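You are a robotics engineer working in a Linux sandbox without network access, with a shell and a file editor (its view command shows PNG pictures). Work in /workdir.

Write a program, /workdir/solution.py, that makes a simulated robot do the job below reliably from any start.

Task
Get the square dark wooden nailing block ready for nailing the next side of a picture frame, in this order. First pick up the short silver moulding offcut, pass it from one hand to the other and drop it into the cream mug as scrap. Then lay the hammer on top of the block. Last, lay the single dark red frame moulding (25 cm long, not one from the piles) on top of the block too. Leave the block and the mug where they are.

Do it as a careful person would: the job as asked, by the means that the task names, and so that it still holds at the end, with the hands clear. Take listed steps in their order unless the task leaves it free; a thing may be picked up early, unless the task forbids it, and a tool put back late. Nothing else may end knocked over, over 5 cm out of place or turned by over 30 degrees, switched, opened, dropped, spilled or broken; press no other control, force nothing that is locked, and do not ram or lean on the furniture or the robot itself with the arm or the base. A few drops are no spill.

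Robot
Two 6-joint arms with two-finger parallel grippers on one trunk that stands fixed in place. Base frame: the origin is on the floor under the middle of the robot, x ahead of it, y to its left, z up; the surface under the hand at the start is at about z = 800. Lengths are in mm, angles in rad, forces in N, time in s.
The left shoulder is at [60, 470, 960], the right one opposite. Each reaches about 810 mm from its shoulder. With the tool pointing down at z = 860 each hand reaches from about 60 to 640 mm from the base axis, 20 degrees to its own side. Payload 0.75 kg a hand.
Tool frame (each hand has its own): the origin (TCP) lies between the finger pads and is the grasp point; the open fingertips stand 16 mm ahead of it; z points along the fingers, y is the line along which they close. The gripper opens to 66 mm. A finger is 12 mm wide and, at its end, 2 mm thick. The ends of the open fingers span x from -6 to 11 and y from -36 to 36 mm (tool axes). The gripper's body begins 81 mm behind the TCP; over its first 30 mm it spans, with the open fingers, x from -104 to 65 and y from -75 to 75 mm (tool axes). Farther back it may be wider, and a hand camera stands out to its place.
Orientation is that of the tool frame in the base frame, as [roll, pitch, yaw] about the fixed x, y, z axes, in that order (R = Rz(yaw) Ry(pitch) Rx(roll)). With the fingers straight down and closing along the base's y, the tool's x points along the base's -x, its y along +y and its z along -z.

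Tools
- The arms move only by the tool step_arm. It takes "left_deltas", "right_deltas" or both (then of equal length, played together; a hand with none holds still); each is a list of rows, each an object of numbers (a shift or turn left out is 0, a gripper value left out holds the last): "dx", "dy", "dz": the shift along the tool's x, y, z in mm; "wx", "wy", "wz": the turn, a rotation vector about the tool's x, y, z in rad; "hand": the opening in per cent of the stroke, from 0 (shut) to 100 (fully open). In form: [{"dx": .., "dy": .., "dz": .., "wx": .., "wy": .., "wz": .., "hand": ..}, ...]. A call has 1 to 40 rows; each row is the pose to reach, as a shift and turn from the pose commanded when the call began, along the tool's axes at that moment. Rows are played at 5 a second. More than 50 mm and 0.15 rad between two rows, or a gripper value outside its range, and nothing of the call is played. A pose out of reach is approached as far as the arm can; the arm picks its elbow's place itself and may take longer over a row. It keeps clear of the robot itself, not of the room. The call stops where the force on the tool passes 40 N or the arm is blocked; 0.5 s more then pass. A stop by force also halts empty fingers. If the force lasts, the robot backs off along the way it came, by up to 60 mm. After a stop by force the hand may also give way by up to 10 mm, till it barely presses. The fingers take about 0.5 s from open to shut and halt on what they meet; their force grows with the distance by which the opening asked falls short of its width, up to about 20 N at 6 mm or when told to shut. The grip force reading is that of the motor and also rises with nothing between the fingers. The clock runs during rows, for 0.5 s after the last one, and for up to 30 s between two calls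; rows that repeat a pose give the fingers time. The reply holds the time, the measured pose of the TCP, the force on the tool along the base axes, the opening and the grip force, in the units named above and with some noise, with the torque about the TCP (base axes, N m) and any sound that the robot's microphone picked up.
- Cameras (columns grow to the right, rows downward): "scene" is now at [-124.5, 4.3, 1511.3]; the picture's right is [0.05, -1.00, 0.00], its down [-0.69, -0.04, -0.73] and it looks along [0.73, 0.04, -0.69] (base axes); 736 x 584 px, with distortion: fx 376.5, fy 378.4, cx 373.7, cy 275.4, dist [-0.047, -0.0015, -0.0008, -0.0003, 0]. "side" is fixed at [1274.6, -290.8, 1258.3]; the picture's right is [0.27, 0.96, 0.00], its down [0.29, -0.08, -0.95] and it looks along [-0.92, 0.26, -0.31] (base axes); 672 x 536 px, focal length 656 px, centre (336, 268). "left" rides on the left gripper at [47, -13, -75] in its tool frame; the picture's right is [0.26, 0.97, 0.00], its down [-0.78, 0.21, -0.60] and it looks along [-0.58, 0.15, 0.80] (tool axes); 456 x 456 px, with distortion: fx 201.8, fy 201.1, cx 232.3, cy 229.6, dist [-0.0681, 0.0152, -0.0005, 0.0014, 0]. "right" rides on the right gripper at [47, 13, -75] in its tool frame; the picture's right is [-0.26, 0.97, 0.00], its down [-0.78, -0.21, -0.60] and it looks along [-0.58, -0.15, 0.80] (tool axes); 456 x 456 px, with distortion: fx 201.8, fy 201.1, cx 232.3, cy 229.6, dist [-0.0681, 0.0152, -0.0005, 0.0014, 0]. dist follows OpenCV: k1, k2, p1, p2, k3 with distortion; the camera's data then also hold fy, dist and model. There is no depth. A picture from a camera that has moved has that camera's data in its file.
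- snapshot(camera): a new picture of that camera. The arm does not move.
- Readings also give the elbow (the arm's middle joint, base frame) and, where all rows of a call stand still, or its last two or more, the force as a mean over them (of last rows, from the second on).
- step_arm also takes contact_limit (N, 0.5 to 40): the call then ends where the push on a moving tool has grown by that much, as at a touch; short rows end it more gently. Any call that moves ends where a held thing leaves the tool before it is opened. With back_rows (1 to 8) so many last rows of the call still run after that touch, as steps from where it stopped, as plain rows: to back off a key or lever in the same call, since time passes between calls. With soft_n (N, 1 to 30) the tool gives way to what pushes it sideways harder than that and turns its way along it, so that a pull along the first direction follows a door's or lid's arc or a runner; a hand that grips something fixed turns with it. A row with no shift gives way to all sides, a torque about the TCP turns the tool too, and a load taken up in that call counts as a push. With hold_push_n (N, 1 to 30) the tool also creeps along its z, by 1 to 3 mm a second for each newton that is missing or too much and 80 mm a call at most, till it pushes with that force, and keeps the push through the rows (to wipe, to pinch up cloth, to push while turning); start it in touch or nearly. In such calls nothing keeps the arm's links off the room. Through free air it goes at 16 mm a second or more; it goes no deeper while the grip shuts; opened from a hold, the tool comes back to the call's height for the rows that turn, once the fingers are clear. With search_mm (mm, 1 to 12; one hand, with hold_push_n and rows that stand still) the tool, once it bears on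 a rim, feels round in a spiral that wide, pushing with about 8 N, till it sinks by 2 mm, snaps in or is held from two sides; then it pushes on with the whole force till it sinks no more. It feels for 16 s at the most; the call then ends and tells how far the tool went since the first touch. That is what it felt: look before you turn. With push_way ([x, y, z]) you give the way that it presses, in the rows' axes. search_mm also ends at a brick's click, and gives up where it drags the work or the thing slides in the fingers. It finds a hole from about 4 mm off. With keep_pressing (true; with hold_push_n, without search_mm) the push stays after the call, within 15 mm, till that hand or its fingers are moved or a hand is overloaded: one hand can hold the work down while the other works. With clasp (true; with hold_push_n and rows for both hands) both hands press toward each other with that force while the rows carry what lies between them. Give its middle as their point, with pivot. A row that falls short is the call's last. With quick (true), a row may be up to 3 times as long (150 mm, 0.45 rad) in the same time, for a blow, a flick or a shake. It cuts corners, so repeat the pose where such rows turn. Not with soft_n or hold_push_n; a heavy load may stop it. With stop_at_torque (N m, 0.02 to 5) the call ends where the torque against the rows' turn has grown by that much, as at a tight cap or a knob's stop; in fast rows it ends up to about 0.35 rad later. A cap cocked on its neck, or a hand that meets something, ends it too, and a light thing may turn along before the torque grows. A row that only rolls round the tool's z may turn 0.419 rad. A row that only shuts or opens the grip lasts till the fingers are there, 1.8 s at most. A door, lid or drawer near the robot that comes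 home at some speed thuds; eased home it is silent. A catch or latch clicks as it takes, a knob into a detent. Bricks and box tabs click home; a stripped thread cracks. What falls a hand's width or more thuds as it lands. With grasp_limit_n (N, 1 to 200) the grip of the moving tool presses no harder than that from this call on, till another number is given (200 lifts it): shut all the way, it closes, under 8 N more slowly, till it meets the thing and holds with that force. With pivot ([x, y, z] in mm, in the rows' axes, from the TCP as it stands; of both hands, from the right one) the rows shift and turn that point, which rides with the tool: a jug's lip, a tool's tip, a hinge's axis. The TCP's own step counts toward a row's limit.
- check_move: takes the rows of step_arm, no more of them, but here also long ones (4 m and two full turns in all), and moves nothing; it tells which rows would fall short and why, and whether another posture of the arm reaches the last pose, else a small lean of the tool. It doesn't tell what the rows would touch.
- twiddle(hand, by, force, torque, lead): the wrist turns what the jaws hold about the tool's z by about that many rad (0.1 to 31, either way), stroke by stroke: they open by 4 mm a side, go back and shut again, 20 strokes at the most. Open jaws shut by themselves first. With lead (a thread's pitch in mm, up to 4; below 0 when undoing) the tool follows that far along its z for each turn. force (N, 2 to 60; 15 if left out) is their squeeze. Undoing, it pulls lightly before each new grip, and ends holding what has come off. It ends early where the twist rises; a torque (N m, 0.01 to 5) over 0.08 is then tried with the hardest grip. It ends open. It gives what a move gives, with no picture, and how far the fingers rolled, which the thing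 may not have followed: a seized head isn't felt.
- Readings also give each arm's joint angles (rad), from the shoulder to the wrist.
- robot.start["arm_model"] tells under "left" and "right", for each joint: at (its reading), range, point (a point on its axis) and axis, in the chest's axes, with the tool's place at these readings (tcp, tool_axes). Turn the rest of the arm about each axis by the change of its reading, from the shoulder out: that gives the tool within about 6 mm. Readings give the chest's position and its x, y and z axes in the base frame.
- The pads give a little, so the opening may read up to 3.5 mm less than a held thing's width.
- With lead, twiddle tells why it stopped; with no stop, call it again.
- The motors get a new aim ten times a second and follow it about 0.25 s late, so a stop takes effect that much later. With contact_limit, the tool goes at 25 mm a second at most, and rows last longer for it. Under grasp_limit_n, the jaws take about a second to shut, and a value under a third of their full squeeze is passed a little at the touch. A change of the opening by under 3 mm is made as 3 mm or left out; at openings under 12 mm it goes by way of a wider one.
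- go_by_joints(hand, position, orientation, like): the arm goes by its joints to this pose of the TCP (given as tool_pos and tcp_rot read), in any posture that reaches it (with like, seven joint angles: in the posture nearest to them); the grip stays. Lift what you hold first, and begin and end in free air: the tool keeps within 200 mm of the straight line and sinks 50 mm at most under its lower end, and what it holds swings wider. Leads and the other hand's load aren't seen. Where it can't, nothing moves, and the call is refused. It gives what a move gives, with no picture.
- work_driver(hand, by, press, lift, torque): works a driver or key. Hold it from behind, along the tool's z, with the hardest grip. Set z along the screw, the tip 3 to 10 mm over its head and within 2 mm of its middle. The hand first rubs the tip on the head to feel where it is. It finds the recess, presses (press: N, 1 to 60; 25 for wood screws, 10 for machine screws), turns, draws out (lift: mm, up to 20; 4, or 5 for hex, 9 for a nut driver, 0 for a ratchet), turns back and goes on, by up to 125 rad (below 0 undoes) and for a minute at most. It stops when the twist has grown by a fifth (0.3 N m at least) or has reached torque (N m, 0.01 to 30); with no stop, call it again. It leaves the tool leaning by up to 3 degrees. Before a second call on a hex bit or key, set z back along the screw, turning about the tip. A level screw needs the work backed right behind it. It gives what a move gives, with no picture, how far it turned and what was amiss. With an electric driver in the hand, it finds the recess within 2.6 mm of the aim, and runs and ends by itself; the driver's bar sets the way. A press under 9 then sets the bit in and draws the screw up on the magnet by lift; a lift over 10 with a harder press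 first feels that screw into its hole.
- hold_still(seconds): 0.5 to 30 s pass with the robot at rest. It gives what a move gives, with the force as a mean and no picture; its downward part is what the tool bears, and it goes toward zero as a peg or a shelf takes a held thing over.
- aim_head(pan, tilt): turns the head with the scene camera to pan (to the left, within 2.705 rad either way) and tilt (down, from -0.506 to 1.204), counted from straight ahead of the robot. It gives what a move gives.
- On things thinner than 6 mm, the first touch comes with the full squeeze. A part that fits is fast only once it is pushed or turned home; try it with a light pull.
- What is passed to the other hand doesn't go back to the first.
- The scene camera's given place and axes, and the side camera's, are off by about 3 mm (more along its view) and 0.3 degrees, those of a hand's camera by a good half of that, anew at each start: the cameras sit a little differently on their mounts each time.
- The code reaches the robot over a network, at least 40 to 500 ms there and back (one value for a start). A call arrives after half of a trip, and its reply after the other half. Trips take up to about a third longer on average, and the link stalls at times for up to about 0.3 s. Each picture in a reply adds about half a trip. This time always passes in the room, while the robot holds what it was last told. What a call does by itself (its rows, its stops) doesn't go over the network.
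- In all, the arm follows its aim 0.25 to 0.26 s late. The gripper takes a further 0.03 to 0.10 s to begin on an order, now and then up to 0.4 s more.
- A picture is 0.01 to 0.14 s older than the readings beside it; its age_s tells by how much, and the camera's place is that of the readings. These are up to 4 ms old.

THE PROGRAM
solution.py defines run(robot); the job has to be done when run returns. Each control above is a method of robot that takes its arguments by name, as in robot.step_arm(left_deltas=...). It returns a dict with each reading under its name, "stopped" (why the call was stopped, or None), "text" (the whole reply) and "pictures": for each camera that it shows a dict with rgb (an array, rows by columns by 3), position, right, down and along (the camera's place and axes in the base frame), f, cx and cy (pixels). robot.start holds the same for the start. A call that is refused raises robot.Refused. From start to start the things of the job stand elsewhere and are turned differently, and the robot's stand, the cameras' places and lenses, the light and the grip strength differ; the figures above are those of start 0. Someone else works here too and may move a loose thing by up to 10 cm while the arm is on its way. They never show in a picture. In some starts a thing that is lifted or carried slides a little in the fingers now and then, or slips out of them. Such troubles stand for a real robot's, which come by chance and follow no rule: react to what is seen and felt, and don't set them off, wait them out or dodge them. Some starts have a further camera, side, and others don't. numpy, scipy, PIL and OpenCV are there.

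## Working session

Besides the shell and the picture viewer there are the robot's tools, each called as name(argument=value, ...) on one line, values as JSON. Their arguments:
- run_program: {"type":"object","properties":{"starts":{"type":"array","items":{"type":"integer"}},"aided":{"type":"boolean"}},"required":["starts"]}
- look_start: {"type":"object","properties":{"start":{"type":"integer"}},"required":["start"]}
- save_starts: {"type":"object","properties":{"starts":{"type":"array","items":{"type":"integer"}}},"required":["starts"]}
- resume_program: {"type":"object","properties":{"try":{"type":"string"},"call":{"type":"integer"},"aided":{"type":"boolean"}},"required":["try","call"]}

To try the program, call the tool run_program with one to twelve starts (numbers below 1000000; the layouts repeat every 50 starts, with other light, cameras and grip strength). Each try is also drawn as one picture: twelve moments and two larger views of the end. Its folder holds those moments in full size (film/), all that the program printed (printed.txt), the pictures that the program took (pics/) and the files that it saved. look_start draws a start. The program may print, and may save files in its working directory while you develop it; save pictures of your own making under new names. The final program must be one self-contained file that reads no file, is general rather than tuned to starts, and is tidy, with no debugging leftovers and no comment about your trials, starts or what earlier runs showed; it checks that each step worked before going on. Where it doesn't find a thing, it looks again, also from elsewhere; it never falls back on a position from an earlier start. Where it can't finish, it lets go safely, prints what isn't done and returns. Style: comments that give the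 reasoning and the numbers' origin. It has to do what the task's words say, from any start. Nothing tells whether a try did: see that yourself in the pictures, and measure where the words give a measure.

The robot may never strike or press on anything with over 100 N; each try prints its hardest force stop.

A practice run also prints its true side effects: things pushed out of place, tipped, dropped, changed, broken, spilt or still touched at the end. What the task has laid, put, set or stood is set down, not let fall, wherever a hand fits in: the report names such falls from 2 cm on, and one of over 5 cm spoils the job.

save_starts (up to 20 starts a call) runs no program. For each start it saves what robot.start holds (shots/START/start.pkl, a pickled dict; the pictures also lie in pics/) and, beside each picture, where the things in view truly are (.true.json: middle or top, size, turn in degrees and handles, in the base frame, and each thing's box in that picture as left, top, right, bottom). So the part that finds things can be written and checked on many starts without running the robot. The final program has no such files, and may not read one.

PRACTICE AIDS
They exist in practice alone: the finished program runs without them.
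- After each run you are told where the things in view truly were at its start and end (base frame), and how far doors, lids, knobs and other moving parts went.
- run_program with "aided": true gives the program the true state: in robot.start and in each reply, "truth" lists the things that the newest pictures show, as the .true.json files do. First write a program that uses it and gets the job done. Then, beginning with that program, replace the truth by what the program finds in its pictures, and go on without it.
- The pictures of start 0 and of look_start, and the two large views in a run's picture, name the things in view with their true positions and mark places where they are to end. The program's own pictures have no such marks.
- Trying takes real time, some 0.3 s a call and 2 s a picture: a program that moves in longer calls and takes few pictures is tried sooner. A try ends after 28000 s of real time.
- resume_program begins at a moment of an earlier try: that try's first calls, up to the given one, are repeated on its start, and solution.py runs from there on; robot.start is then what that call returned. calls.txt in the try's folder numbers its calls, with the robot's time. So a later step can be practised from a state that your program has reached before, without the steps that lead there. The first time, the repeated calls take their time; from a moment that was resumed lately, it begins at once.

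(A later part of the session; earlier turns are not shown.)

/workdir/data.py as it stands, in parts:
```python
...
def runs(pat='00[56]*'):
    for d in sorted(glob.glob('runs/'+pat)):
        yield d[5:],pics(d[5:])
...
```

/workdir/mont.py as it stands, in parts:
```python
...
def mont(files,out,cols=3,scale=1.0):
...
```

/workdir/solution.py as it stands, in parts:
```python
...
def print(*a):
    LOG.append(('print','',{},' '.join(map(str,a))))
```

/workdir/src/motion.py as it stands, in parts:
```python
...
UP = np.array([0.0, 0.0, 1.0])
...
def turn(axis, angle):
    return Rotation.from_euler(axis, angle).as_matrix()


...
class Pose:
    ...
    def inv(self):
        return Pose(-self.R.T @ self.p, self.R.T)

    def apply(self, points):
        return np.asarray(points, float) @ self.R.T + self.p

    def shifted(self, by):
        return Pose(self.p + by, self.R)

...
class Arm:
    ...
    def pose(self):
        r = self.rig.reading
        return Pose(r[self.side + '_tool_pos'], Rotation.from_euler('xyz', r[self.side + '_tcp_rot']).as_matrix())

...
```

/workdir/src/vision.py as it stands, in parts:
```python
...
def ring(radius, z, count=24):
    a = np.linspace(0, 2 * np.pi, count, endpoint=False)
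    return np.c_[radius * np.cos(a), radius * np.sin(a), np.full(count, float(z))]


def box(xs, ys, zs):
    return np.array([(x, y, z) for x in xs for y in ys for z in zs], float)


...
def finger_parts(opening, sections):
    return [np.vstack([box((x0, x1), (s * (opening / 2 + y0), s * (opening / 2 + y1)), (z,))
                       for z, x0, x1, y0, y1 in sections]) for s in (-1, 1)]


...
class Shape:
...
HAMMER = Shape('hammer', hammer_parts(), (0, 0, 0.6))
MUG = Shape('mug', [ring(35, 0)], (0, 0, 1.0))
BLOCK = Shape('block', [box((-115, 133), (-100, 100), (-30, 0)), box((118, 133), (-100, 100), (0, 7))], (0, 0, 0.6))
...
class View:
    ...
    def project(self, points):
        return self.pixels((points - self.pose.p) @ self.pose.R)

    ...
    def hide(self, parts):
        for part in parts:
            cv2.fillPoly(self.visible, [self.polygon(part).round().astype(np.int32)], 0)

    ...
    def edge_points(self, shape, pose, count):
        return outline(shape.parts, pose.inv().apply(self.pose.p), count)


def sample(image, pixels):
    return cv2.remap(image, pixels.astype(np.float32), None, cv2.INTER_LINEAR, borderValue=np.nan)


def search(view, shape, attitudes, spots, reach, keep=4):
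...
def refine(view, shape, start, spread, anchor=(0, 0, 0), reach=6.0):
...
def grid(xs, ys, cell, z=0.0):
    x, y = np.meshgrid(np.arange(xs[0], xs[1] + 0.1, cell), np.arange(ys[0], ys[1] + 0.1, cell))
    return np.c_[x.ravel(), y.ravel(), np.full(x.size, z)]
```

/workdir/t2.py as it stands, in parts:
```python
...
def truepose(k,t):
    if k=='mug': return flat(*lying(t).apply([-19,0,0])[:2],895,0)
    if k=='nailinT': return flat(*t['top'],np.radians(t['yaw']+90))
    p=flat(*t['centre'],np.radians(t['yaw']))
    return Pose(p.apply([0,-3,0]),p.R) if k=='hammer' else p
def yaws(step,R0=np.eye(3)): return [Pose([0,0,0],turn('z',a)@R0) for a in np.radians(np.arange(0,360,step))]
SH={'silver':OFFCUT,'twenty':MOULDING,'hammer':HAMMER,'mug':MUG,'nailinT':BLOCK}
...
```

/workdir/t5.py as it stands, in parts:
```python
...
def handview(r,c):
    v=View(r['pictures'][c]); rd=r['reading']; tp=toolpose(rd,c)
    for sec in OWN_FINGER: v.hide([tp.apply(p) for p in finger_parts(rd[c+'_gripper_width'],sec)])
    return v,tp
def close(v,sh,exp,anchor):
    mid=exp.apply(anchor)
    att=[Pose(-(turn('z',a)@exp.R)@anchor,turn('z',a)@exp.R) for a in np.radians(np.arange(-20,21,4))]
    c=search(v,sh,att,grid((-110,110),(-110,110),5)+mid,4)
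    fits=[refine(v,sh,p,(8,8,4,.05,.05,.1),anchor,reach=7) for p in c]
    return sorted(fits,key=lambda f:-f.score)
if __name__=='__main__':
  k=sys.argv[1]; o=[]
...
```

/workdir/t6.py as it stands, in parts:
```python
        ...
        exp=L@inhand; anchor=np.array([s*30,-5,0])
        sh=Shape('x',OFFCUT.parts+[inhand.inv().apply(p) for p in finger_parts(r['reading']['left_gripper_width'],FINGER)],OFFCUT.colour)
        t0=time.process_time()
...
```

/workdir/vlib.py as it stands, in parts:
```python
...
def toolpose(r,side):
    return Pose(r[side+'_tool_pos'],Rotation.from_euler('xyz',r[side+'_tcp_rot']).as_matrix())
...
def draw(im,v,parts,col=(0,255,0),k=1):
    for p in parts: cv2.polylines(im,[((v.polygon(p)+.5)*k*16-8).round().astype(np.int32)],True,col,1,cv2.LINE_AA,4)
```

View /workdir/v/m.png

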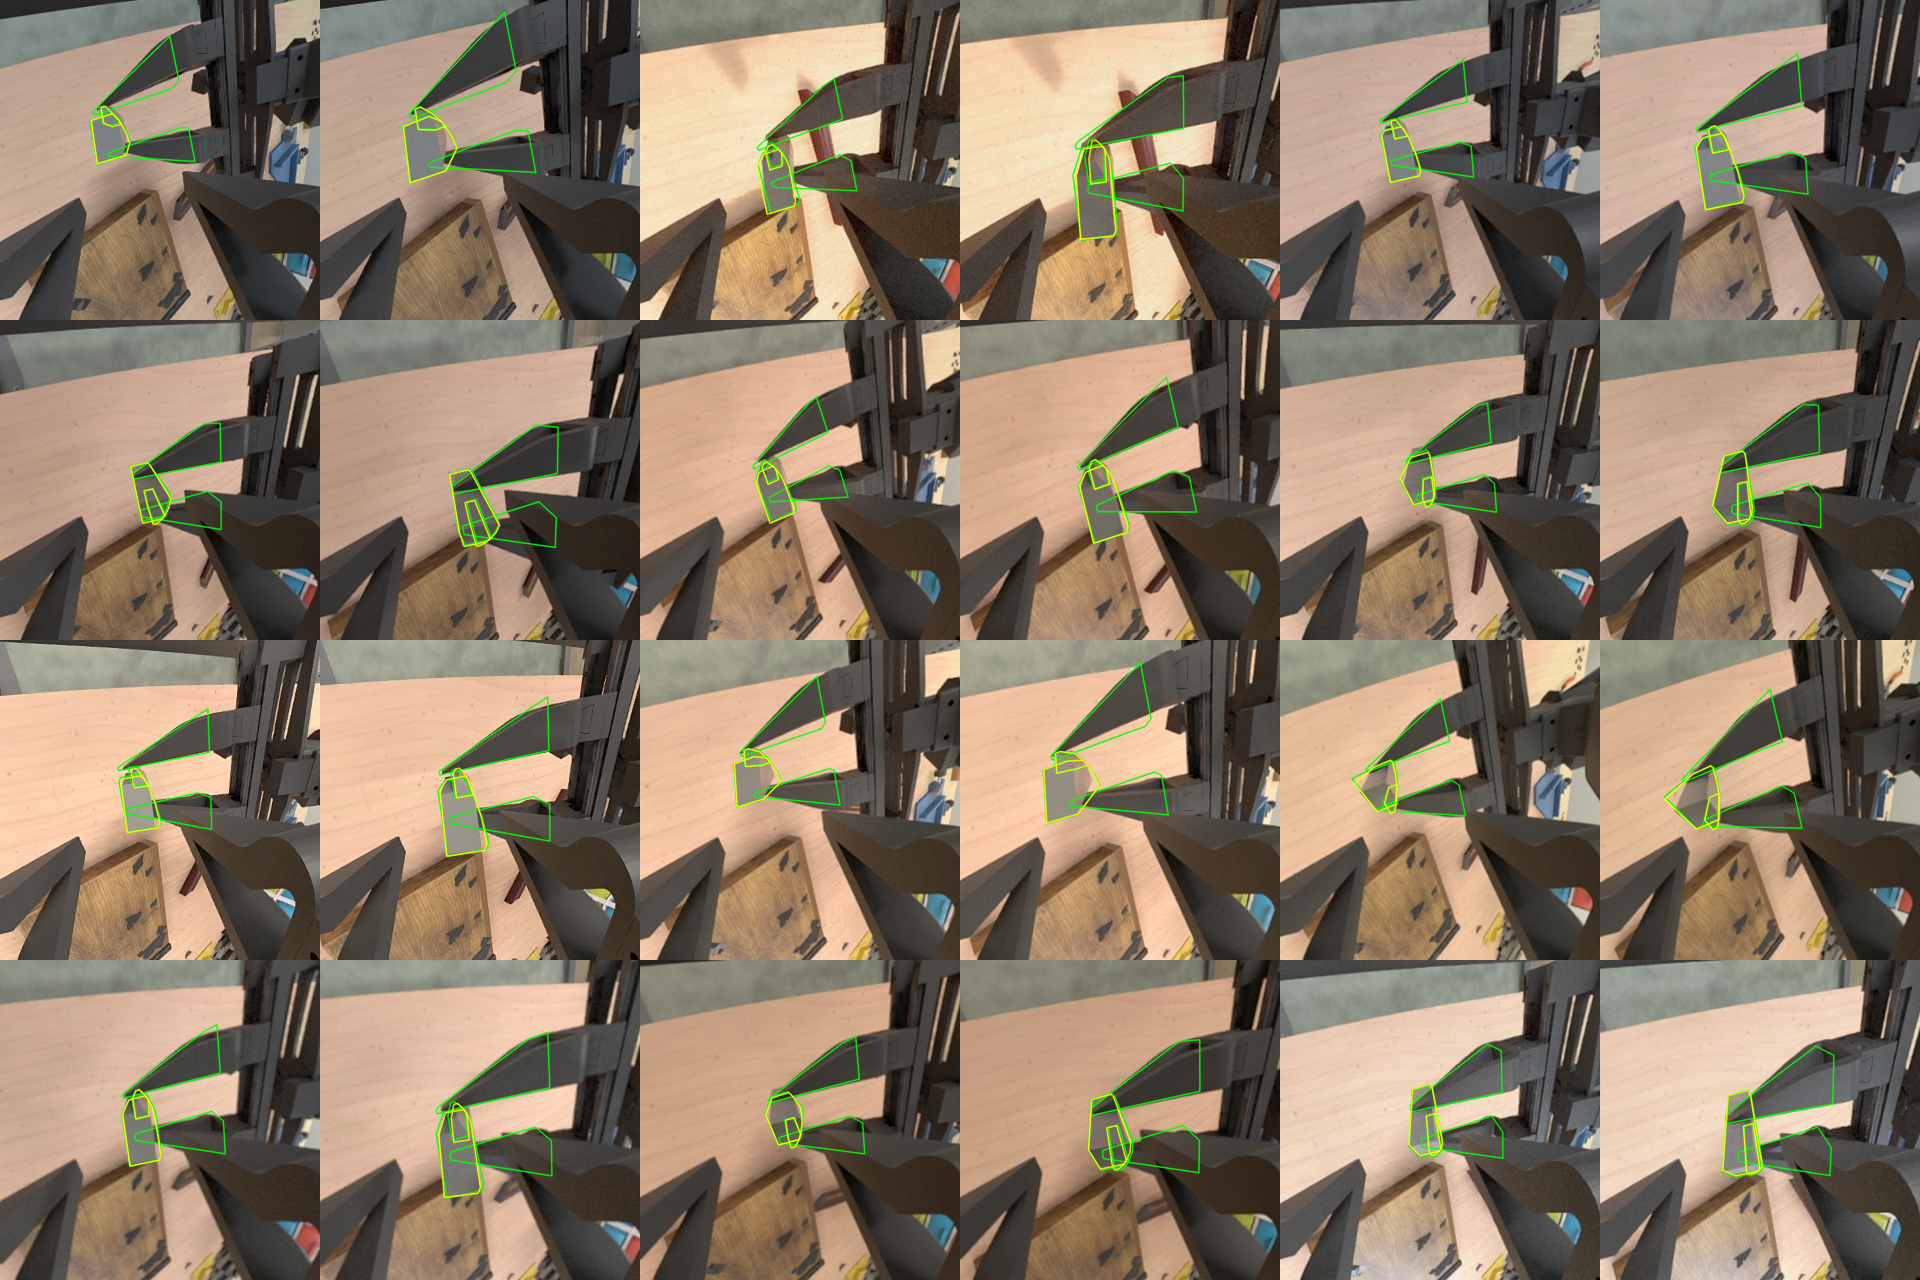

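```bash
cd /workdir; cat > t7.py <<'E'
from t5 import *
def tilts(step,rolls):
    return [Rotation.from_rotvec(np.radians([a,b,c])).as_matrix() for a in (-step,0,step) for b in (-step,0,step) for c in rolls]
def handover_data():
  for run,P in runs():
    D={tag:(c,r) for i,tag,c,r in P}
    v,tool=handview(D['silver8'][1],'left'); f=close(v,OFFCUT,truepose('silver',T(D['silver8'][1])['silver']),np.zeros(3))[0]
    rel=tool.shifted(-8*UP).inv()@f.pose
    s=np.sign(rel.R[0,0]); inhand=Pose([rel.p[0],0,7],np.diag([s,-s,-1.]))
    for tag in ('hand60','hand30','hand0'):
        r=D[tag][1]; v,tool=handview(r,'right'); L=toolpose(r['reading'],'left')
        yield run[9:],tag,r,v,tool,L,inhand,s
if __name__=='__main__':
  o=[]
  for run,tag,r,v,tool,L,inhand,s in handover_data():
    if run not in ('4','8','14'): continue
    exp=L@inhand; anchor=np.array([s*30,-5,0])
    sh=Shape('x',OFFCUT.parts+[inhand.inv().apply(p) for p in finger_parts(r['reading']['left_gripper_width'],FINGER)],OFFCUT.colour)
    spots=exp.apply(anchor)+box(np.arange(-36,37,4),np.arange(-36,37,4),(-12,0,12))@tool.R.T
    att=[Pose(-(tool.R@Q@tool.R.T@exp.R)@anchor,tool.R@Q@tool.R.T@exp.R) for Q in tilts(6,(-6,0,6))]
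    f=max([refine(v,sh,p,(8,8,8,.08,.08,.08),anchor,reach=6) for p in search(v,sh,att,spots,3.5)],key=lambda f:f.score)
    im=cv2.resize(gam(v.rgb),None,fx=3,fy=3,interpolation=cv2.INTER_CUBIC)
    pts,_=v.edge_points(sh,f.pose,200)
    for q in v.project(f.pose.apply(pts)): cv2.circle(im,tuple(((q+.5)*3).round().astype(int)),1,(0,255,0),-1)
    o.append(im[60:720,480:1120])
  mont(o,'v/m.png',3,1)
E
python t7.py
```

```text
(no output)
```

View /workdir/v/m.png

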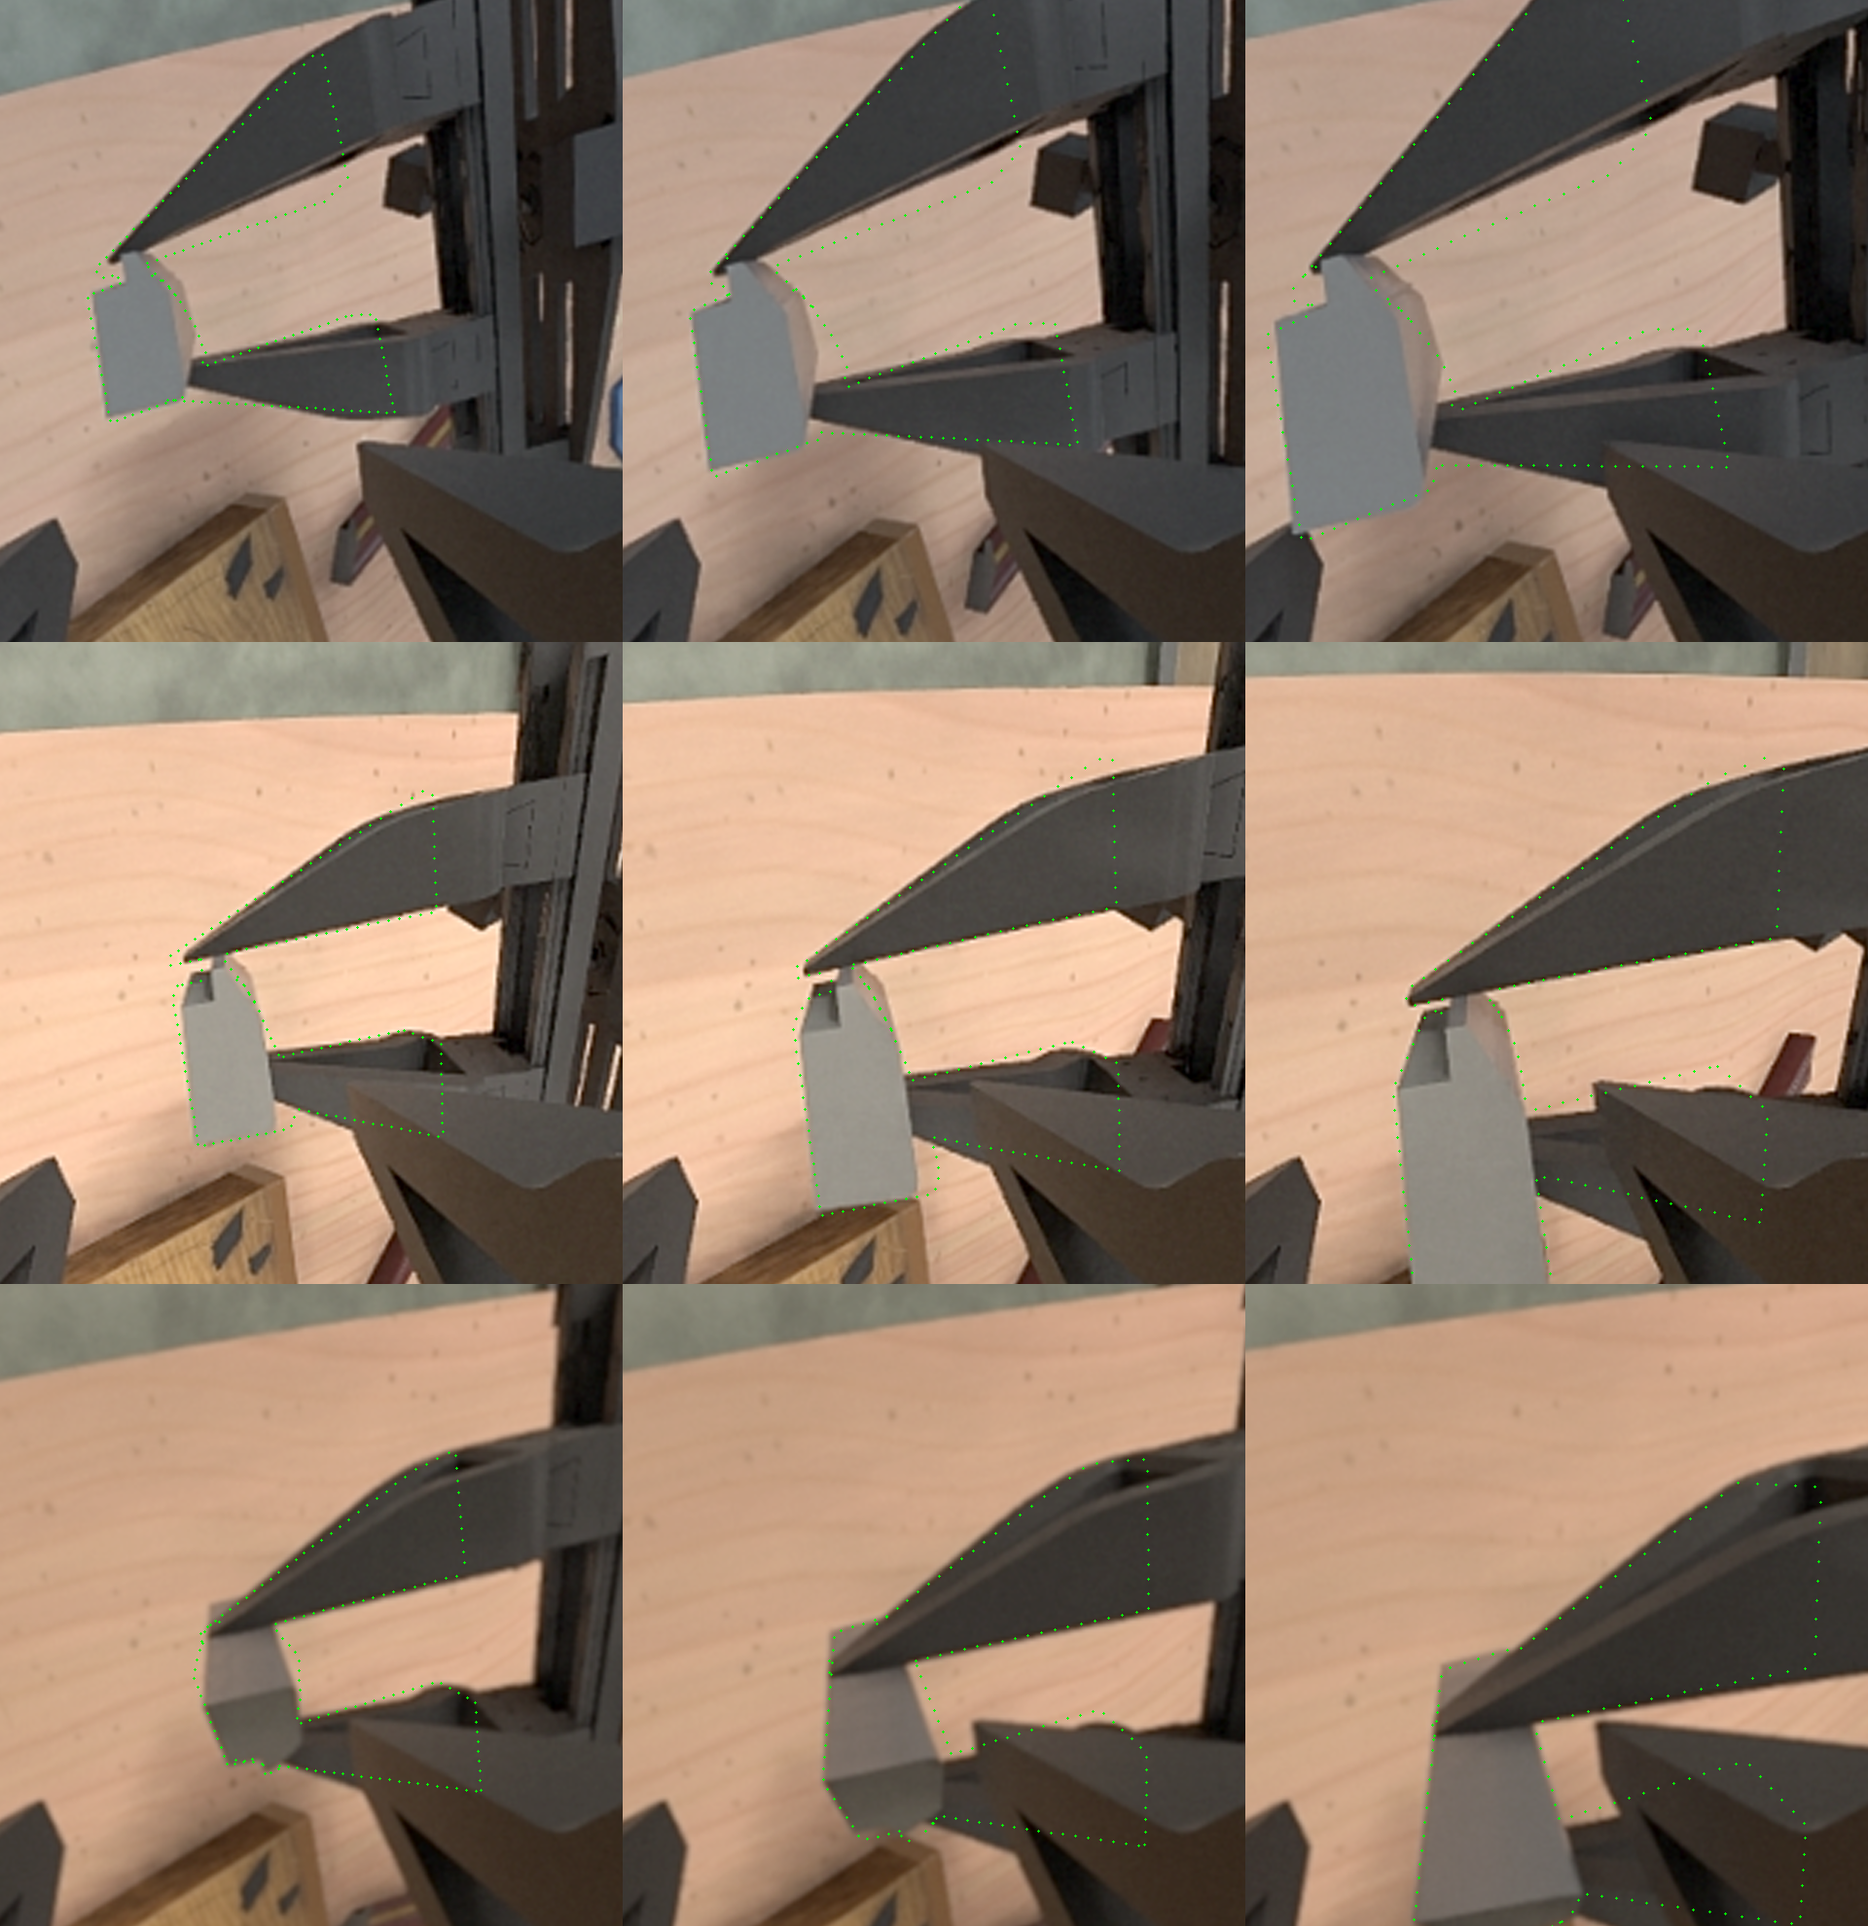

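```bash
cd /workdir; cat > t8.py <<'E'
from t7 import *
D=[d for d in handover_data() if d[1]!='hand0']
def fingers(opening,q):
    x0,x1,y1,a0,a1,b0,b1,y2,g=q[:9]
    out=[]
    for s in (-1,1):
        h=opening/2+g
        out.append(np.vstack([box((x0,x1),(s*h,s*(h+y1)),(16,)),box((a0,a1),(s*h,),(-30,)),box((b0,b1),(s*(h+y2),),(-30,))]))
    return out
def shape(d,q):
    run,tag,r,v,tool,L,inhand,s=d
    ih=inhand.shifted(np.array([q[9],0,q[10]]))
    return Shape('x',OFFCUT.parts+[ih.inv().apply(p) for p in fingers(r['reading']['left_gripper_width'],q)],OFFCUT.colour)
def full(d,q):
    run,tag,r,v,tool,L,inhand,s=d; sh=shape(d,q); exp=L@inhand; anchor=np.array([s*30,-5,0])
    spots=exp.apply(anchor)+box(np.arange(-36,37,4),np.arange(-36,37,4),(-20,-10,0,10,20,30))@tool.R.T
    Qs=[Rotation.from_rotvec(np.radians([a,b,c])).as_matrix() for a in (-7,0,7) for b in (-21,-14,-7,0,7) for c in (-7,0,7)]
    att=[Pose(-(tool.R@Q@tool.R.T@exp.R)@anchor,tool.R@Q@tool.R.T@exp.R) for Q in Qs]
    c=search(v,sh,att,spots,3,keep=6)
    return max([refine(v,sh,p,(15,15,15,.15,.15,.15),anchor,reach=4) for p in c],key=lambda f:f.score)
def show(d,f):
    run,tag,r,v,tool,L,inhand,s=d; exp=L@inhand; anchor=np.array([s*30,-5,0])
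    return '%s %s %s %s q%.2f'%(run,tag,np.round(tool.R.T@(f.pose.apply(anchor)-exp.apply(anchor))),np.round(np.degrees(tool.R.T@Rotation.from_matrix(f.pose.R@exp.R.T).as_rotvec())),f.quality)
if __name__=='__main__':
  q=np.array([-1.5,8,2,-9.5,14.5,-9.5,14.5,19,0,0,0.])
  for rnd in range(3):
    F=[full(d,q) for d in D]
    def total(q):
        G=[refine(d[3],shape(d,q),f.pose,(15,15,15,.15,.15,.15),np.array([d[7]*30,-5,0]),reach=2) for d,f in zip(D,F)]
        return np.mean([g.score for g in G]),G
    best,F=total(q)
    for i in range(len(q)):
        for sg in (1,-1):
            moved=False
            while True:
                q2=q.copy(); q2[i]+=sg*(1.5,1,.6)[rnd]*(0.5 if i in(2,8,10) else 1); b,G=total(q2)
                if b>best+2e-4: best,q,F,moved=b,q2,G,True
                else: break
            if moved: break
    print(best,q.round(1),flush=True)
  for a,b,fa,fb in zip(D[::2],D[1::2],F[::2],F[1::2]): print(show(a,fa),'|',show(b,fb))
E
time python t8.py
```

```text
1.1011462508806051 [-1.5  8.   2.  -9.5 14.5 -9.5 14.5 20.5  1.5 -7.5  0. ]
1.123710162693475 [-1.5  8.   2.  -9.5 14.5 -9.5 14.5 20.5  1.5 -7.5  0. ]
1.123710162693475 [-1.5  8.   2.  -9.5 14.5 -9.5 14.5 20.5  1.5 -7.5  0. ]
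14 hand60 [ 12. -14.  14.] [ 0. -3. -0.] q0.72 | 14 hand30 [12. -8.  2.] [-1. -8. -3.] q0.71
3 hand60 [-11.   9.  -9.] [-5. -3. -2.] q0.74 | 3 hand30 [-13.   6.  -4.] [-4. -3. -1.] q0.76
10 hand60 [  1. -10.  -3.] [ 5. -5.  3.] q0.83 | 10 hand30 [ 2. -8. -6.] [ 4. -6.  2.] q0.82
11 hand60 [-17.   8. -18.] [ 3. -9.  2.] q0.90 | 11 hand30 [-18.   6. -15.] [ 4. -8.  4.] q0.85
17 hand60 [-19.  -0.  11.] [  3. -11.  -6.] q0.79 | 17 hand30 [-14.   6.   2.] [-1. -6. -8.] q0.83
2 hand60 [-8.  5.  3.] [-1. -5.  1.] q0.92 | 2 hand30 [-8.  3.  3.] [-0. -3.  2.] q0.89
4 hand60 [-5.  7. -9.] [-0. -8.  4.] q0.86 | 4 hand30 [-5.  8. -4.] [-1. -7.  3.] q0.85
5 hand60 [ 8. -6.  0.] [-5. -9. -3.] q0.68 | 5 hand30 [ 8. -6. -3.] [ -4. -10.  -3.] q0.69
6 hand60 [  6. -24.  15.] [ 2. -3. -7.] q0.77 | 6 hand30 [  5. -21.  12.] [ 2. -4. -8.] q0.77
7 hand60 [-10.  12. -20.] [-4. -4.  0.] q0.78 | 7 hand30 [-12.   9. -13.] [-4. -4.  0.] q0.78
8 hand60 [-9. 11. -4.] [-0. -7. -1.] q0.90 | 8 hand30 [-9.  9. -0.] [-0. -4.  1.] q0.85
9 hand60 [-12.   7.   6.] [-1.  3. -2.] q0.86 | 9 hand30 [-11.   6.   5.] [-1.  4.  0.] q0.87
real	0m37.359s
user	0m38.400s
sys	0m0.843s
```

```bash
cd /workdir; sed -i 's/yield run\[9:\],tag,r,v,tool,L,inhand,s/yield run[9:],tag,r,v,tool,L,inhand,-s/' t7.py; cat > t9.py <<'E'
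from t8 import *
q=np.array([-1.5,8,2,-9.5,14.5,-9.5,14.5,20.5,0.5,0,0.])
o=[]
for d in D:
    run,tag,r,v,tool,L,inhand,s=d; exp=L@inhand; anchor=np.array([s*30,-5,0])
    f=full(d,q)
    v.hide([(f.pose@inhand.inv()).apply(p) for p in []])
    spots=f.pose.apply(anchor)+box(np.arange(-9,10,1.5),np.arange(-6,7,1.5),np.arange(-20,21,4))@tool.R.T
    Qs=[Rotation.from_rotvec(np.radians([a,b,c])).as_matrix() for a in (-6,0,6) for b in (-6,0,6) for c in (-5,0,5)]
    att=[Pose(-(tool.R@Q@tool.R.T@f.pose.R)@anchor,tool.R@Q@tool.R.T@f.pose.R) for Q in Qs]
    g=max([refine(v,OFFCUT,p,(15,15,15,.15,.15,.15),anchor,reach=2) for p in search(v,OFFCUT,att,spots,1.5,keep=6)],key=lambda f:f.score)
    print(show(d,f),'|',show(d,g), inhand.p)
    if tag=='hand30':
        im=cv2.resize(gam(v.rgb),None,fx=2.5,fy=2.5,interpolation=cv2.INTER_CUBIC)
        for sh,h,col in ((shape(d,q),f,(0,255,0)),(OFFCUT,g,(0,0,255))):
            pts,_=v.edge_points(sh,h.pose,160)
            for p in v.project(h.pose.apply(pts)): cv2.circle(im,tuple(((p+.5)*2.5).round().astype(int)),1,col,-1)
        o.append(im[150:720,400:870])
mont(o,'v/m.png',4,1)
E
python t9.py
```

```text
14 hand60 [ 14. -16.  23.] [ 2. -2. -0.] q0.67 | 14 hand60 [ 15. -15.  17.] [ 4. -3.  7.] q0.93 [-0.60977068  0.          7.        ]
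14 hand30 [20. -9.  2.] [-6. -7. -3.] q0.67 | 14 hand30 [ 17. -13.  12.] [ 5. -4.  7.] q0.93 [-0.60977068  0.          7.        ]
3 hand60 [-7.  4. -9.] [-7. -4. -5.] q0.79 | 3 hand60 [-14.   2.   2.] [-0. -5.  1.] q0.96 [-5.88068416  0.          7.        ]
3 hand30 [-8.  2. -6.] [-5. -4. -3.] q0.78 | 3 hand30 [-14.   0.  -2.] [  0. -12.   5.] q0.90 [-5.88068416  0.          7.        ]
10 hand60 [ 8. -4. -7.] [ 5. -6.  3.] q0.82 | 10 hand60 [ 6. -6. -2.] [ 7. -4.  7.] q0.85 [-6.20952861  0.          7.        ]
10 hand30 [ 9. -3. -7.] [ 4. -6.  2.] q0.85 | 10 hand30 [ 4. -7.  5.] [ 4. -2.  3.] q0.77 [-6.20952861  0.          7.        ]
11 hand60 [ -7.  11. -19.] [ 2. -4.  3.] q0.90 | 11 hand60 [-15.  12. -13.] [4. 0. 5.] q0.76 [-0.80750085  0.          7.        ]
11 hand30 [-13.  10. -13.] [ 4. -1.  5.] q0.85 | 11 hand30 [-14.  10.  -8.] [ 3. -9.  4.] q0.82 [-0.80750085  0.          7.        ]
17 hand60 [-14.   2.  10.] [-1. -2. -8.] q0.76 | 17 hand60 [-18.   1.  18.] [ 3. -3. -6.] q0.92 [-3.63931068  0.          7.        ]
17 hand30 [-3.  6. -5.] [-3. -7. -9.] q0.76 | 17 hand30 [-12.   3.   8.] [ 4. -9.  0.] q0.80 [-3.63931068  0.          7.        ]
2 hand60 [-3.  4.  4.] [-2. -1.  1.] q0.91 | 2 hand60 [-7.  3. 12.] [-2. -2. -1.] q0.84 [-5.94366173  0.          7.        ]
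2 hand30 [-1.  4. -2.] [-2. -2.  2.] q0.92 | 2 hand30 [-8.  2. 12.] [-1. -3. -3.] q0.89 [-5.94366173  0.          7.        ]
4 hand60 [ 1.  7. -3.] [-1. -5.  4.] q0.91 | 4 hand60 [ 3.  7. -6.] [ 2. -6.  7.] q0.84 [-7.25732124  0.          7.        ]
4 hand30 [ 4.  7. -4.] [-1. -6.  3.] q0.87 | 4 hand30 [-0.  6.  3.] [-2. -3.  5.] q0.79 [-7.25732124  0.          7.        ]
5 hand60 [ 16. -12.   4.] [-5. -9. -2.] q0.68 | 5 hand60 [ 12. -18.  23.] [ 4. -4.  9.] q0.95 [1.12141549 0.         7.        ]
5 hand30 [ 18. -11.   1.] [ -5. -10.  -3.] q0.70 | 5 hand30 [ 17. -14.  11.] [-2. -1.  4.] q0.73 [1.12141549 0.         7.        ]
6 hand60 [ 10. -21.  12.] [ 3. -2. -7.] q0.75 | 6 hand60 [  8. -22.  17.] [  8.   0. -11.] q0.86 [0.72469861 0.         7.        ]
6 hand30 [ 10. -18.  10.] [ 3. -3. -8.] q0.73 | 6 hand30 [  7. -20.  18.] [  7.  -0. -11.] q0.80 [0.72469861 0.         7.        ]
7 hand60 [-5.  6. -3.] [  1. -10.   1.] q0.82 | 7 hand60 [-14.   5.  -4.] [-1. -3. -0.] q0.81 [2.10970994 0.         7.        ]
7 hand30 [-6.  4.  1.] [  3. -14.   0.] q0.79 | 7 hand30 [-11.   4. -11.] [ 2. -9.  8.] q0.72 [2.10970994 0.         7.        ]
8 hand60 [-0. 10. -4.] [-0. -7. -2.] q0.89 | 8 hand60 [-6. 10.  3.] [-1.  0. -0.] q0.81 [-4.51892394  0.          7.        ]
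8 hand30 [-1.  9. -6.] [-1. -2.  1.] q0.90 | 8 hand30 [-5.  8.  1.] [-0. -5.  1.] q0.83 [-4.51892394  0.          7.        ]
9 hand60 [-17.   6.  12.] [-2.  3. -7.] q0.88 | 9 hand60 [-23.   4.  23.] [ -2.  -0. -14.] q0.87 [-1.54114313  0.          7.        ]
9 hand30 [-9.  7. -6.] [-2.  7. -1.] q0.90 | 9 hand30 [-18.   3.   8.] [-2.  7.  4.] q0.84 [-1.54114313  0.          7.        ]
```

View /workdir/v/m.png

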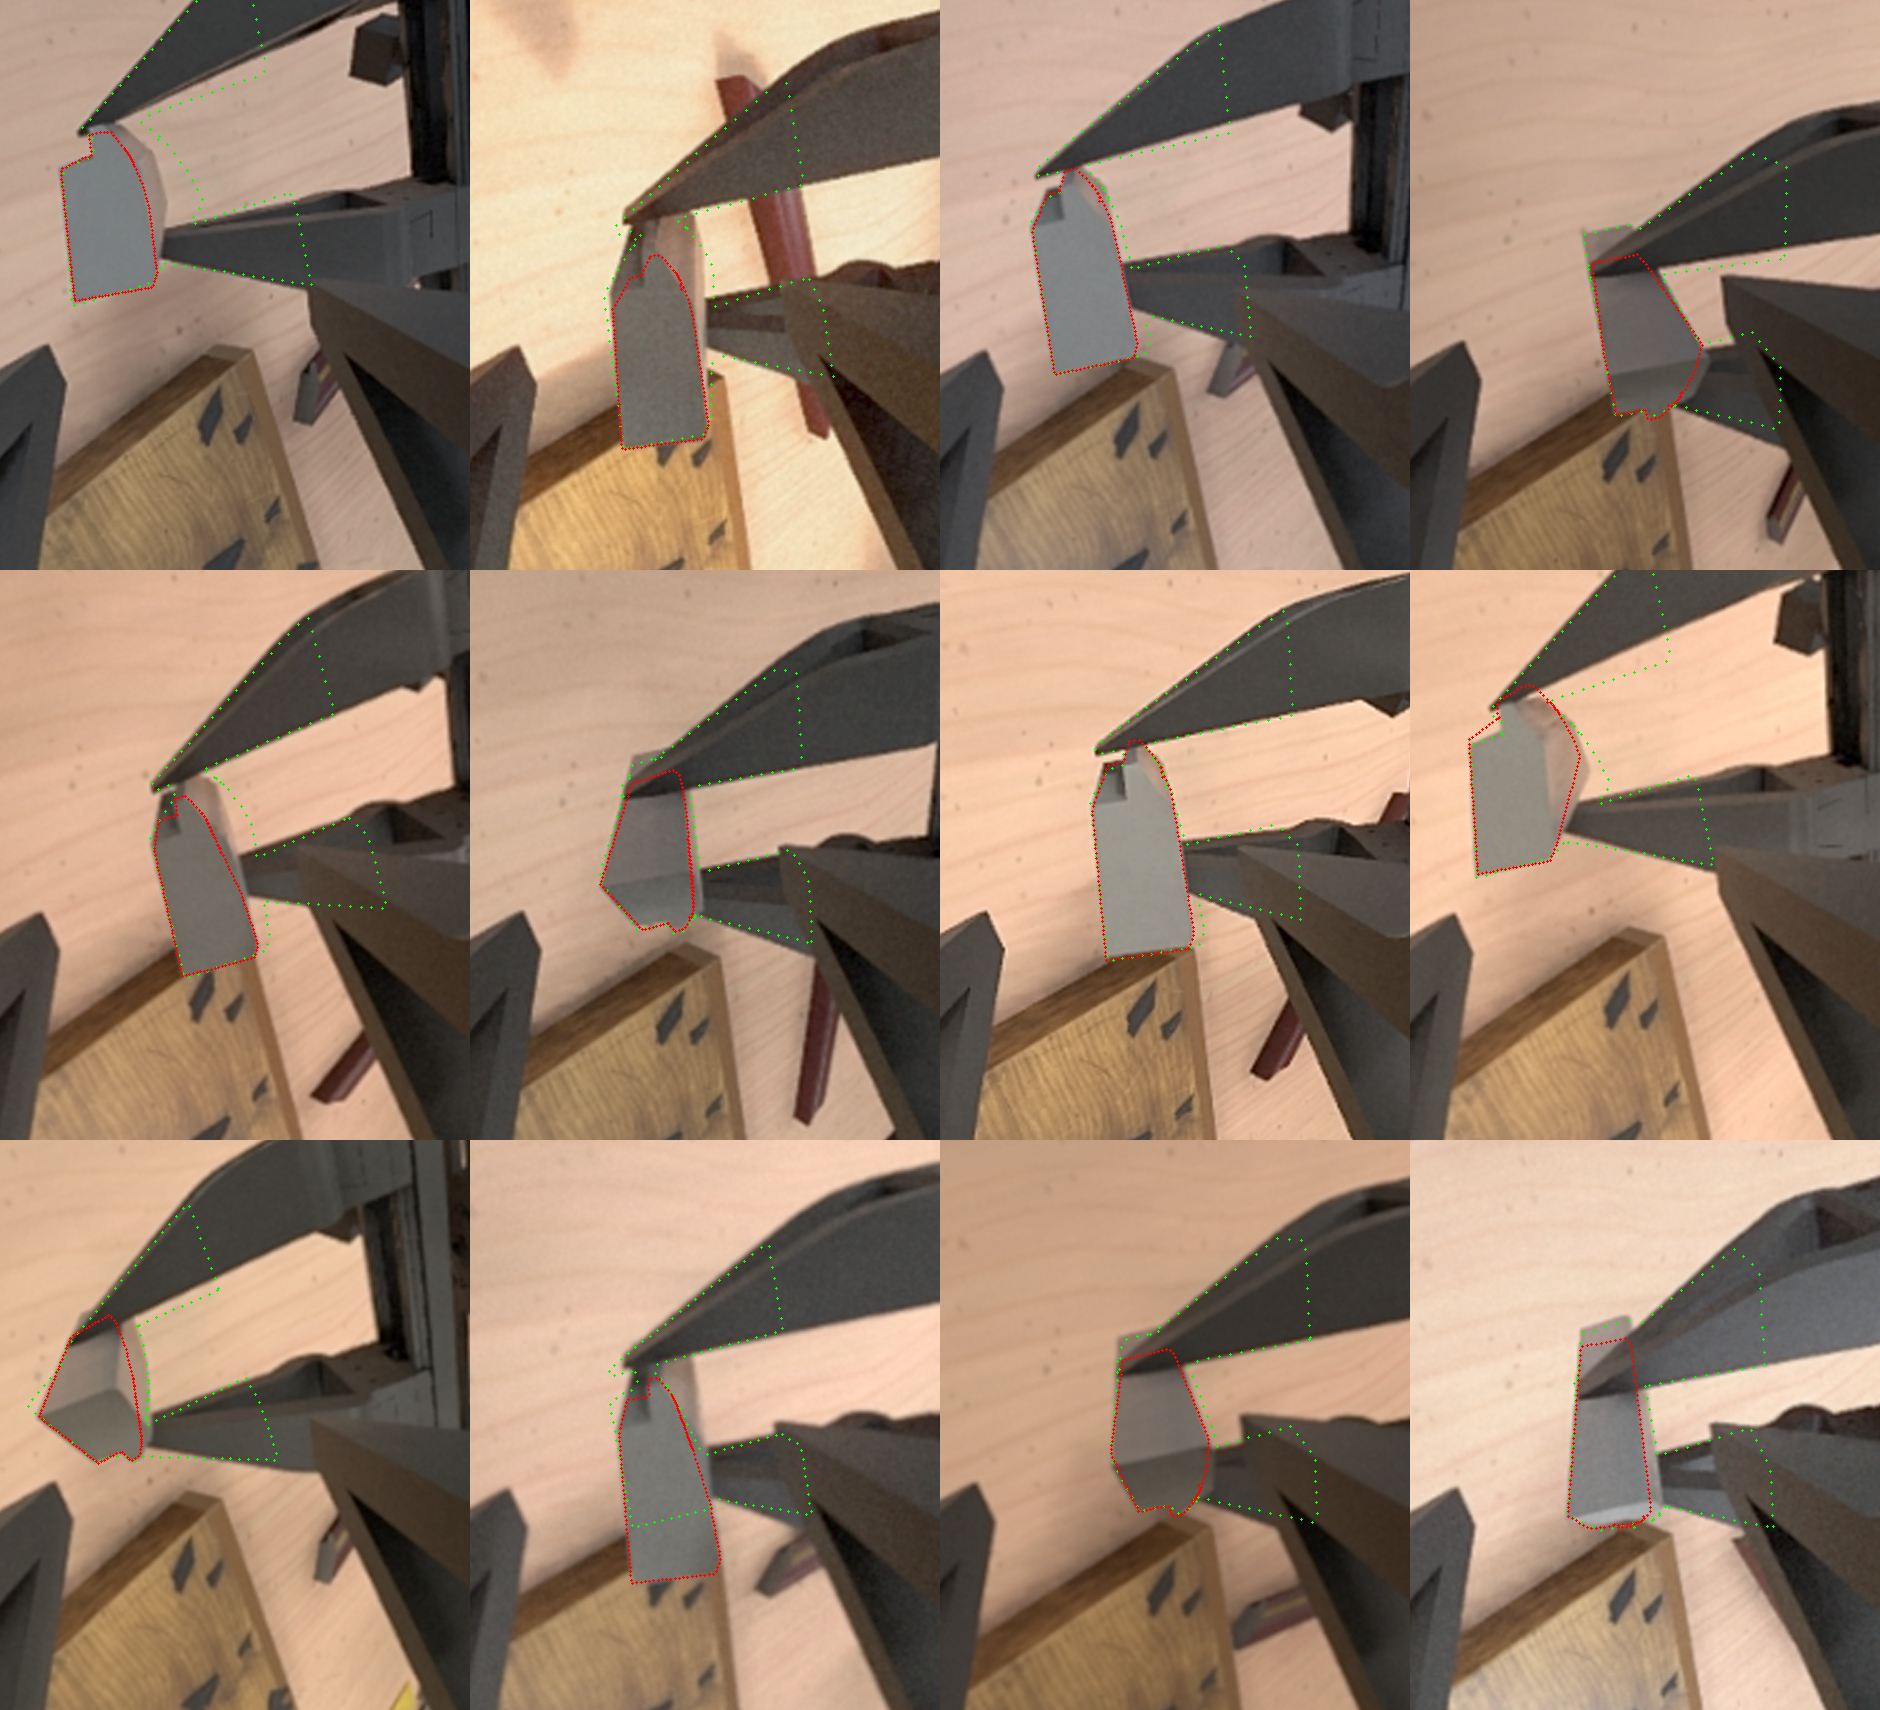

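```bash
cd /workdir
cat > t10.py <<'E'
from t5 import *
o=[]
for run,P in runs():
    D={(tag,c):r for i,tag,c,r in P}; line=run[9:].ljust(3)
    for tag in ('mug915','dropped'):
        r=D[tag,'right']; v,tool=handview(r,'right'); tp=truepose('mug',T(r)['mug'])
        if tag=='mug915': v.hide([tool.apply(box((-14,22),(-12,12),(-22,82)))])
        fits=sorted([refine(v,MUG,p,(8,8,4,.04,.04,.01),reach=5) for p in search(v,MUG,yaws(360),grid((-120,120),(-120,120),2.5)+tp.p,2)],key=lambda f:-f.score); f=fits[0]
        line+='| %3.0f %3.0f %3.0f q%.2f s%.1f (%.2f/%.2f)'%(*(f.pose.p-tp.p),f.quality,f.seen,f.score,fits[1].score)
        im=gam(v.rgb); draw(im,v,[f.pose.apply(p) for p in MUG.parts]); o.append(im[40:240,120:340])
        if tag=='dropped':
            pts=grid((-30,30),(-30,30),1.5); pts=pts[np.hypot(*pts[:,:2].T)<30]
            L=sample(v.log,v.project(f.pose.apply(pts))[None])[0]; rim=np.median(sample(v.log,v.project(f.pose.apply(ring(32,0,60)))[None])[0],0)
            ch=(L[:,2]-L[:,0])-(rim[2]-rim[0])
            line+=' '+str(np.percentile(ch,[50,80,90,95]).round(2))+' %.2f'%(ch>0.1).mean()
    print(line)
mont(o,'v/m.png',8,1)
E
python t10.py; cp v/m.png v/m2.png
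cat > t11.py <<'E'
from t5 import *
o=[]
for run,P in runs():
    D={(tag,c):r for i,tag,c,r in P}; line=run[9:].ljust(3)
    for tag,c in (('hammerover','right'),('twentyover','left')):
        r=D[tag,c]; v,tool=handview(r,c); t=T(r) ; tp=truepose('nailinT',T(D[tag,'scene'])['nailinT'])
        if r['reading'][c+'_gripper_width']>5:
            k=tag[:6]; v.hide([truepose(k,t[k]).apply(p*(1,1.5,1)) for p in SH[k].parts])
        if tag=='twentyover': v.hide([truepose('hammer',T(D[tag,'scene'])['hammer']).apply(p*(1,1.5,1)) for p in HAMMER.parts])
        anchor=tp.inv().apply(tool.p)*(1,1,0)
        att=[Pose(-(turn('z',a)@tp.R)@anchor,turn('z',a)@tp.R) for a in np.radians(np.arange(-9,10,3))]
        fits=sorted([refine(v,BLOCK,p,(10,10,4,.06,.06,.1),anchor,reach=12) for p in search(v,BLOCK,att,grid((-120,120),(-120,120),6)+tp.apply(anchor),6)],key=lambda f:-f.score); f=fits[0]
        line+='| %3.0f %3.0f %3.0f r %s q%.2f s%.1f (%.2f/%.2f)'%(*(f.pose.apply(anchor)-tp.apply(anchor)),np.round(np.degrees(Rotation.from_matrix(f.pose.R@tp.R.T).as_rotvec())),f.quality,f.seen,f.score,fits[1].score)
        im=gam(v.rgb); draw(im,v,[f.pose.apply(p) for p in BLOCK.parts]); o.append(im[:340])
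    print(line)
mont(o,'v/m.png',6,.7)
E
python t11.py
```

```text
14 |  12  -5   5 q1.00 s0.7 (1.33/0.85)|  12  -5   5 q1.00 s1.0 (1.37/0.80) [-0.04  0.07  0.09  0.09] 0.00
3  |  -7   6   7 q0.99 s0.7 (1.31/1.29)|  -7   7   5 q1.00 s1.0 (1.38/0.75) [-0.09  0.01  0.03  0.05] 0.00
10 |   3  -4   3 q1.00 s0.7 (1.33/0.60)|   4  -4   2 q1.00 s1.0 (1.39/0.00) [0.   0.03 0.08 0.16] 0.09
11 |  -6  12   2 q1.00 s0.5 (1.32/1.10)|  -6  12   3 q1.00 s1.0 (1.40/0.93) [0.04 0.11 0.2  0.21] 0.22
17 |   7  -7   3 q1.00 s0.7 (1.34/0.91)|   8  -8   2 q1.00 s1.0 (1.39/0.87) [-0.01  0.04  0.1   0.18] 0.10
2  |  -1   4   5 q0.87 s0.6 (1.18/1.09)|  -1   4   3 q1.00 s1.0 (1.39/0.87) [0.01 0.14 0.21 0.22] 0.27
4  |   4   7   5 q1.00 s0.7 (1.33/1.06)|   4   6   3 q1.00 s1.0 (1.38/0.86) [-0.    0.03  0.04  0.09] 0.03
5  |   4   0   4 q1.00 s0.7 (1.33/0.98)|   5   0   2 q1.00 s1.0 (1.37/0.88) [-0.08  0.02  0.02  0.03] 0.00
6  |  -2 -16   2 q1.00 s0.7 (1.33/0.95)|  -2 -16   0 q1.00 s1.0 (1.39/1.04) [0.02 0.12 0.21 0.22] 0.23
7  |  -5   5   8 q1.00 s0.7 (1.32/0.80)|  -4   5   6 q1.00 s1.0 (1.37/0.72) [-0.    0.02  0.08  0.13] 0.09
8  | -10   7   8 q1.00 s0.6 (1.32/1.28)|  -9   7   7 q1.00 s1.0 (1.38/0.83) [0.03 0.13 0.23 0.24] 0.28
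9  |  -4   6   4 q1.00 s0.6 (1.33/0.67)|  -4   6   3 q1.00 s1.0 (1.39/0.94) [0.   0.12 0.19 0.19] 0.23
14 |  24  23   1 r [-1. -1. 10.] q1.00 s0.1 (1.27/1.26)|  -6 -24   0 r [0. 0. 6.] q0.00 s0.0 (0.00/0.00)
3  |  -8  20  -0 r [-0.  2.  1.] q0.75 s0.4 (0.98/0.96)|  -0   3  -1 r [ 1. -1. -1.] q1.00 s0.2 (1.26/1.22)
10 | 120   3   1 r [0. 0. 2.] q0.81 s0.2 (1.02/0.98)| -18 -76   0 r [-0.  0. -6.] q0.37 s0.1 (0.47/0.44)
11 |  -5 -66  -2 r [-1.  0.  1.] q0.37 s0.5 (0.51/0.51)| -24 -14   1 r [-2. -1.  7.] q1.00 s0.2 (1.25/1.25)
17 |   6  11  -0 r [-0. -2.  5.] q0.84 s0.1 (1.06/1.00)|   4   8  -3 r [2. 1. 2.] q1.00 s0.2 (1.25/1.24)
2  | -12   1   1 r [ 2.  1. -1.] q0.98 s0.2 (1.22/0.87)|  30   4  -1 r [ 1.  0. -2.] q1.00 s0.2 (1.25/1.24)
4  |  29  50   1 r [ 1. -1. -3.] q0.73 s0.1 (0.93/0.73)|  11   7   0 r [ -0.   0. -10.] q0.22 s0.2 (0.30/0.28)
5  | -12   2   1 r [ 2. -2.  2.] q1.00 s0.1 (1.24/1.15)|  -7  10  -1 r [-0.  4.  2.] q0.99 s0.2 (1.24/1.10)
6  |  42 -18 -11 r [-1. -1.  2.] q0.92 s0.3 (1.15/0.89)|  75  17   1 r [-1.  5. -2.] q0.41 s0.3 (0.55/0.53)
7  | -15  -1   4 r [ 3.  2. -1.] q0.98 s0.2 (1.22/1.19)|  -3   4  -0 r [ 1.  0. -0.] q1.00 s0.2 (1.25/1.24)
8  |   0   0   2 r [1. 1. 2.] q1.00 s0.3 (1.25/1.23)|  48  -2   0 r [-1. -1.  0.] q1.00 s0.2 (1.25/1.24)
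9  |  -6  -1   1 r [1. 1. 1.] q1.00 s0.1 (1.25/1.24)|  60   4  -1 r [ 2.  0. -6.] q1.00 s0.2 (1.24/1.24)
```

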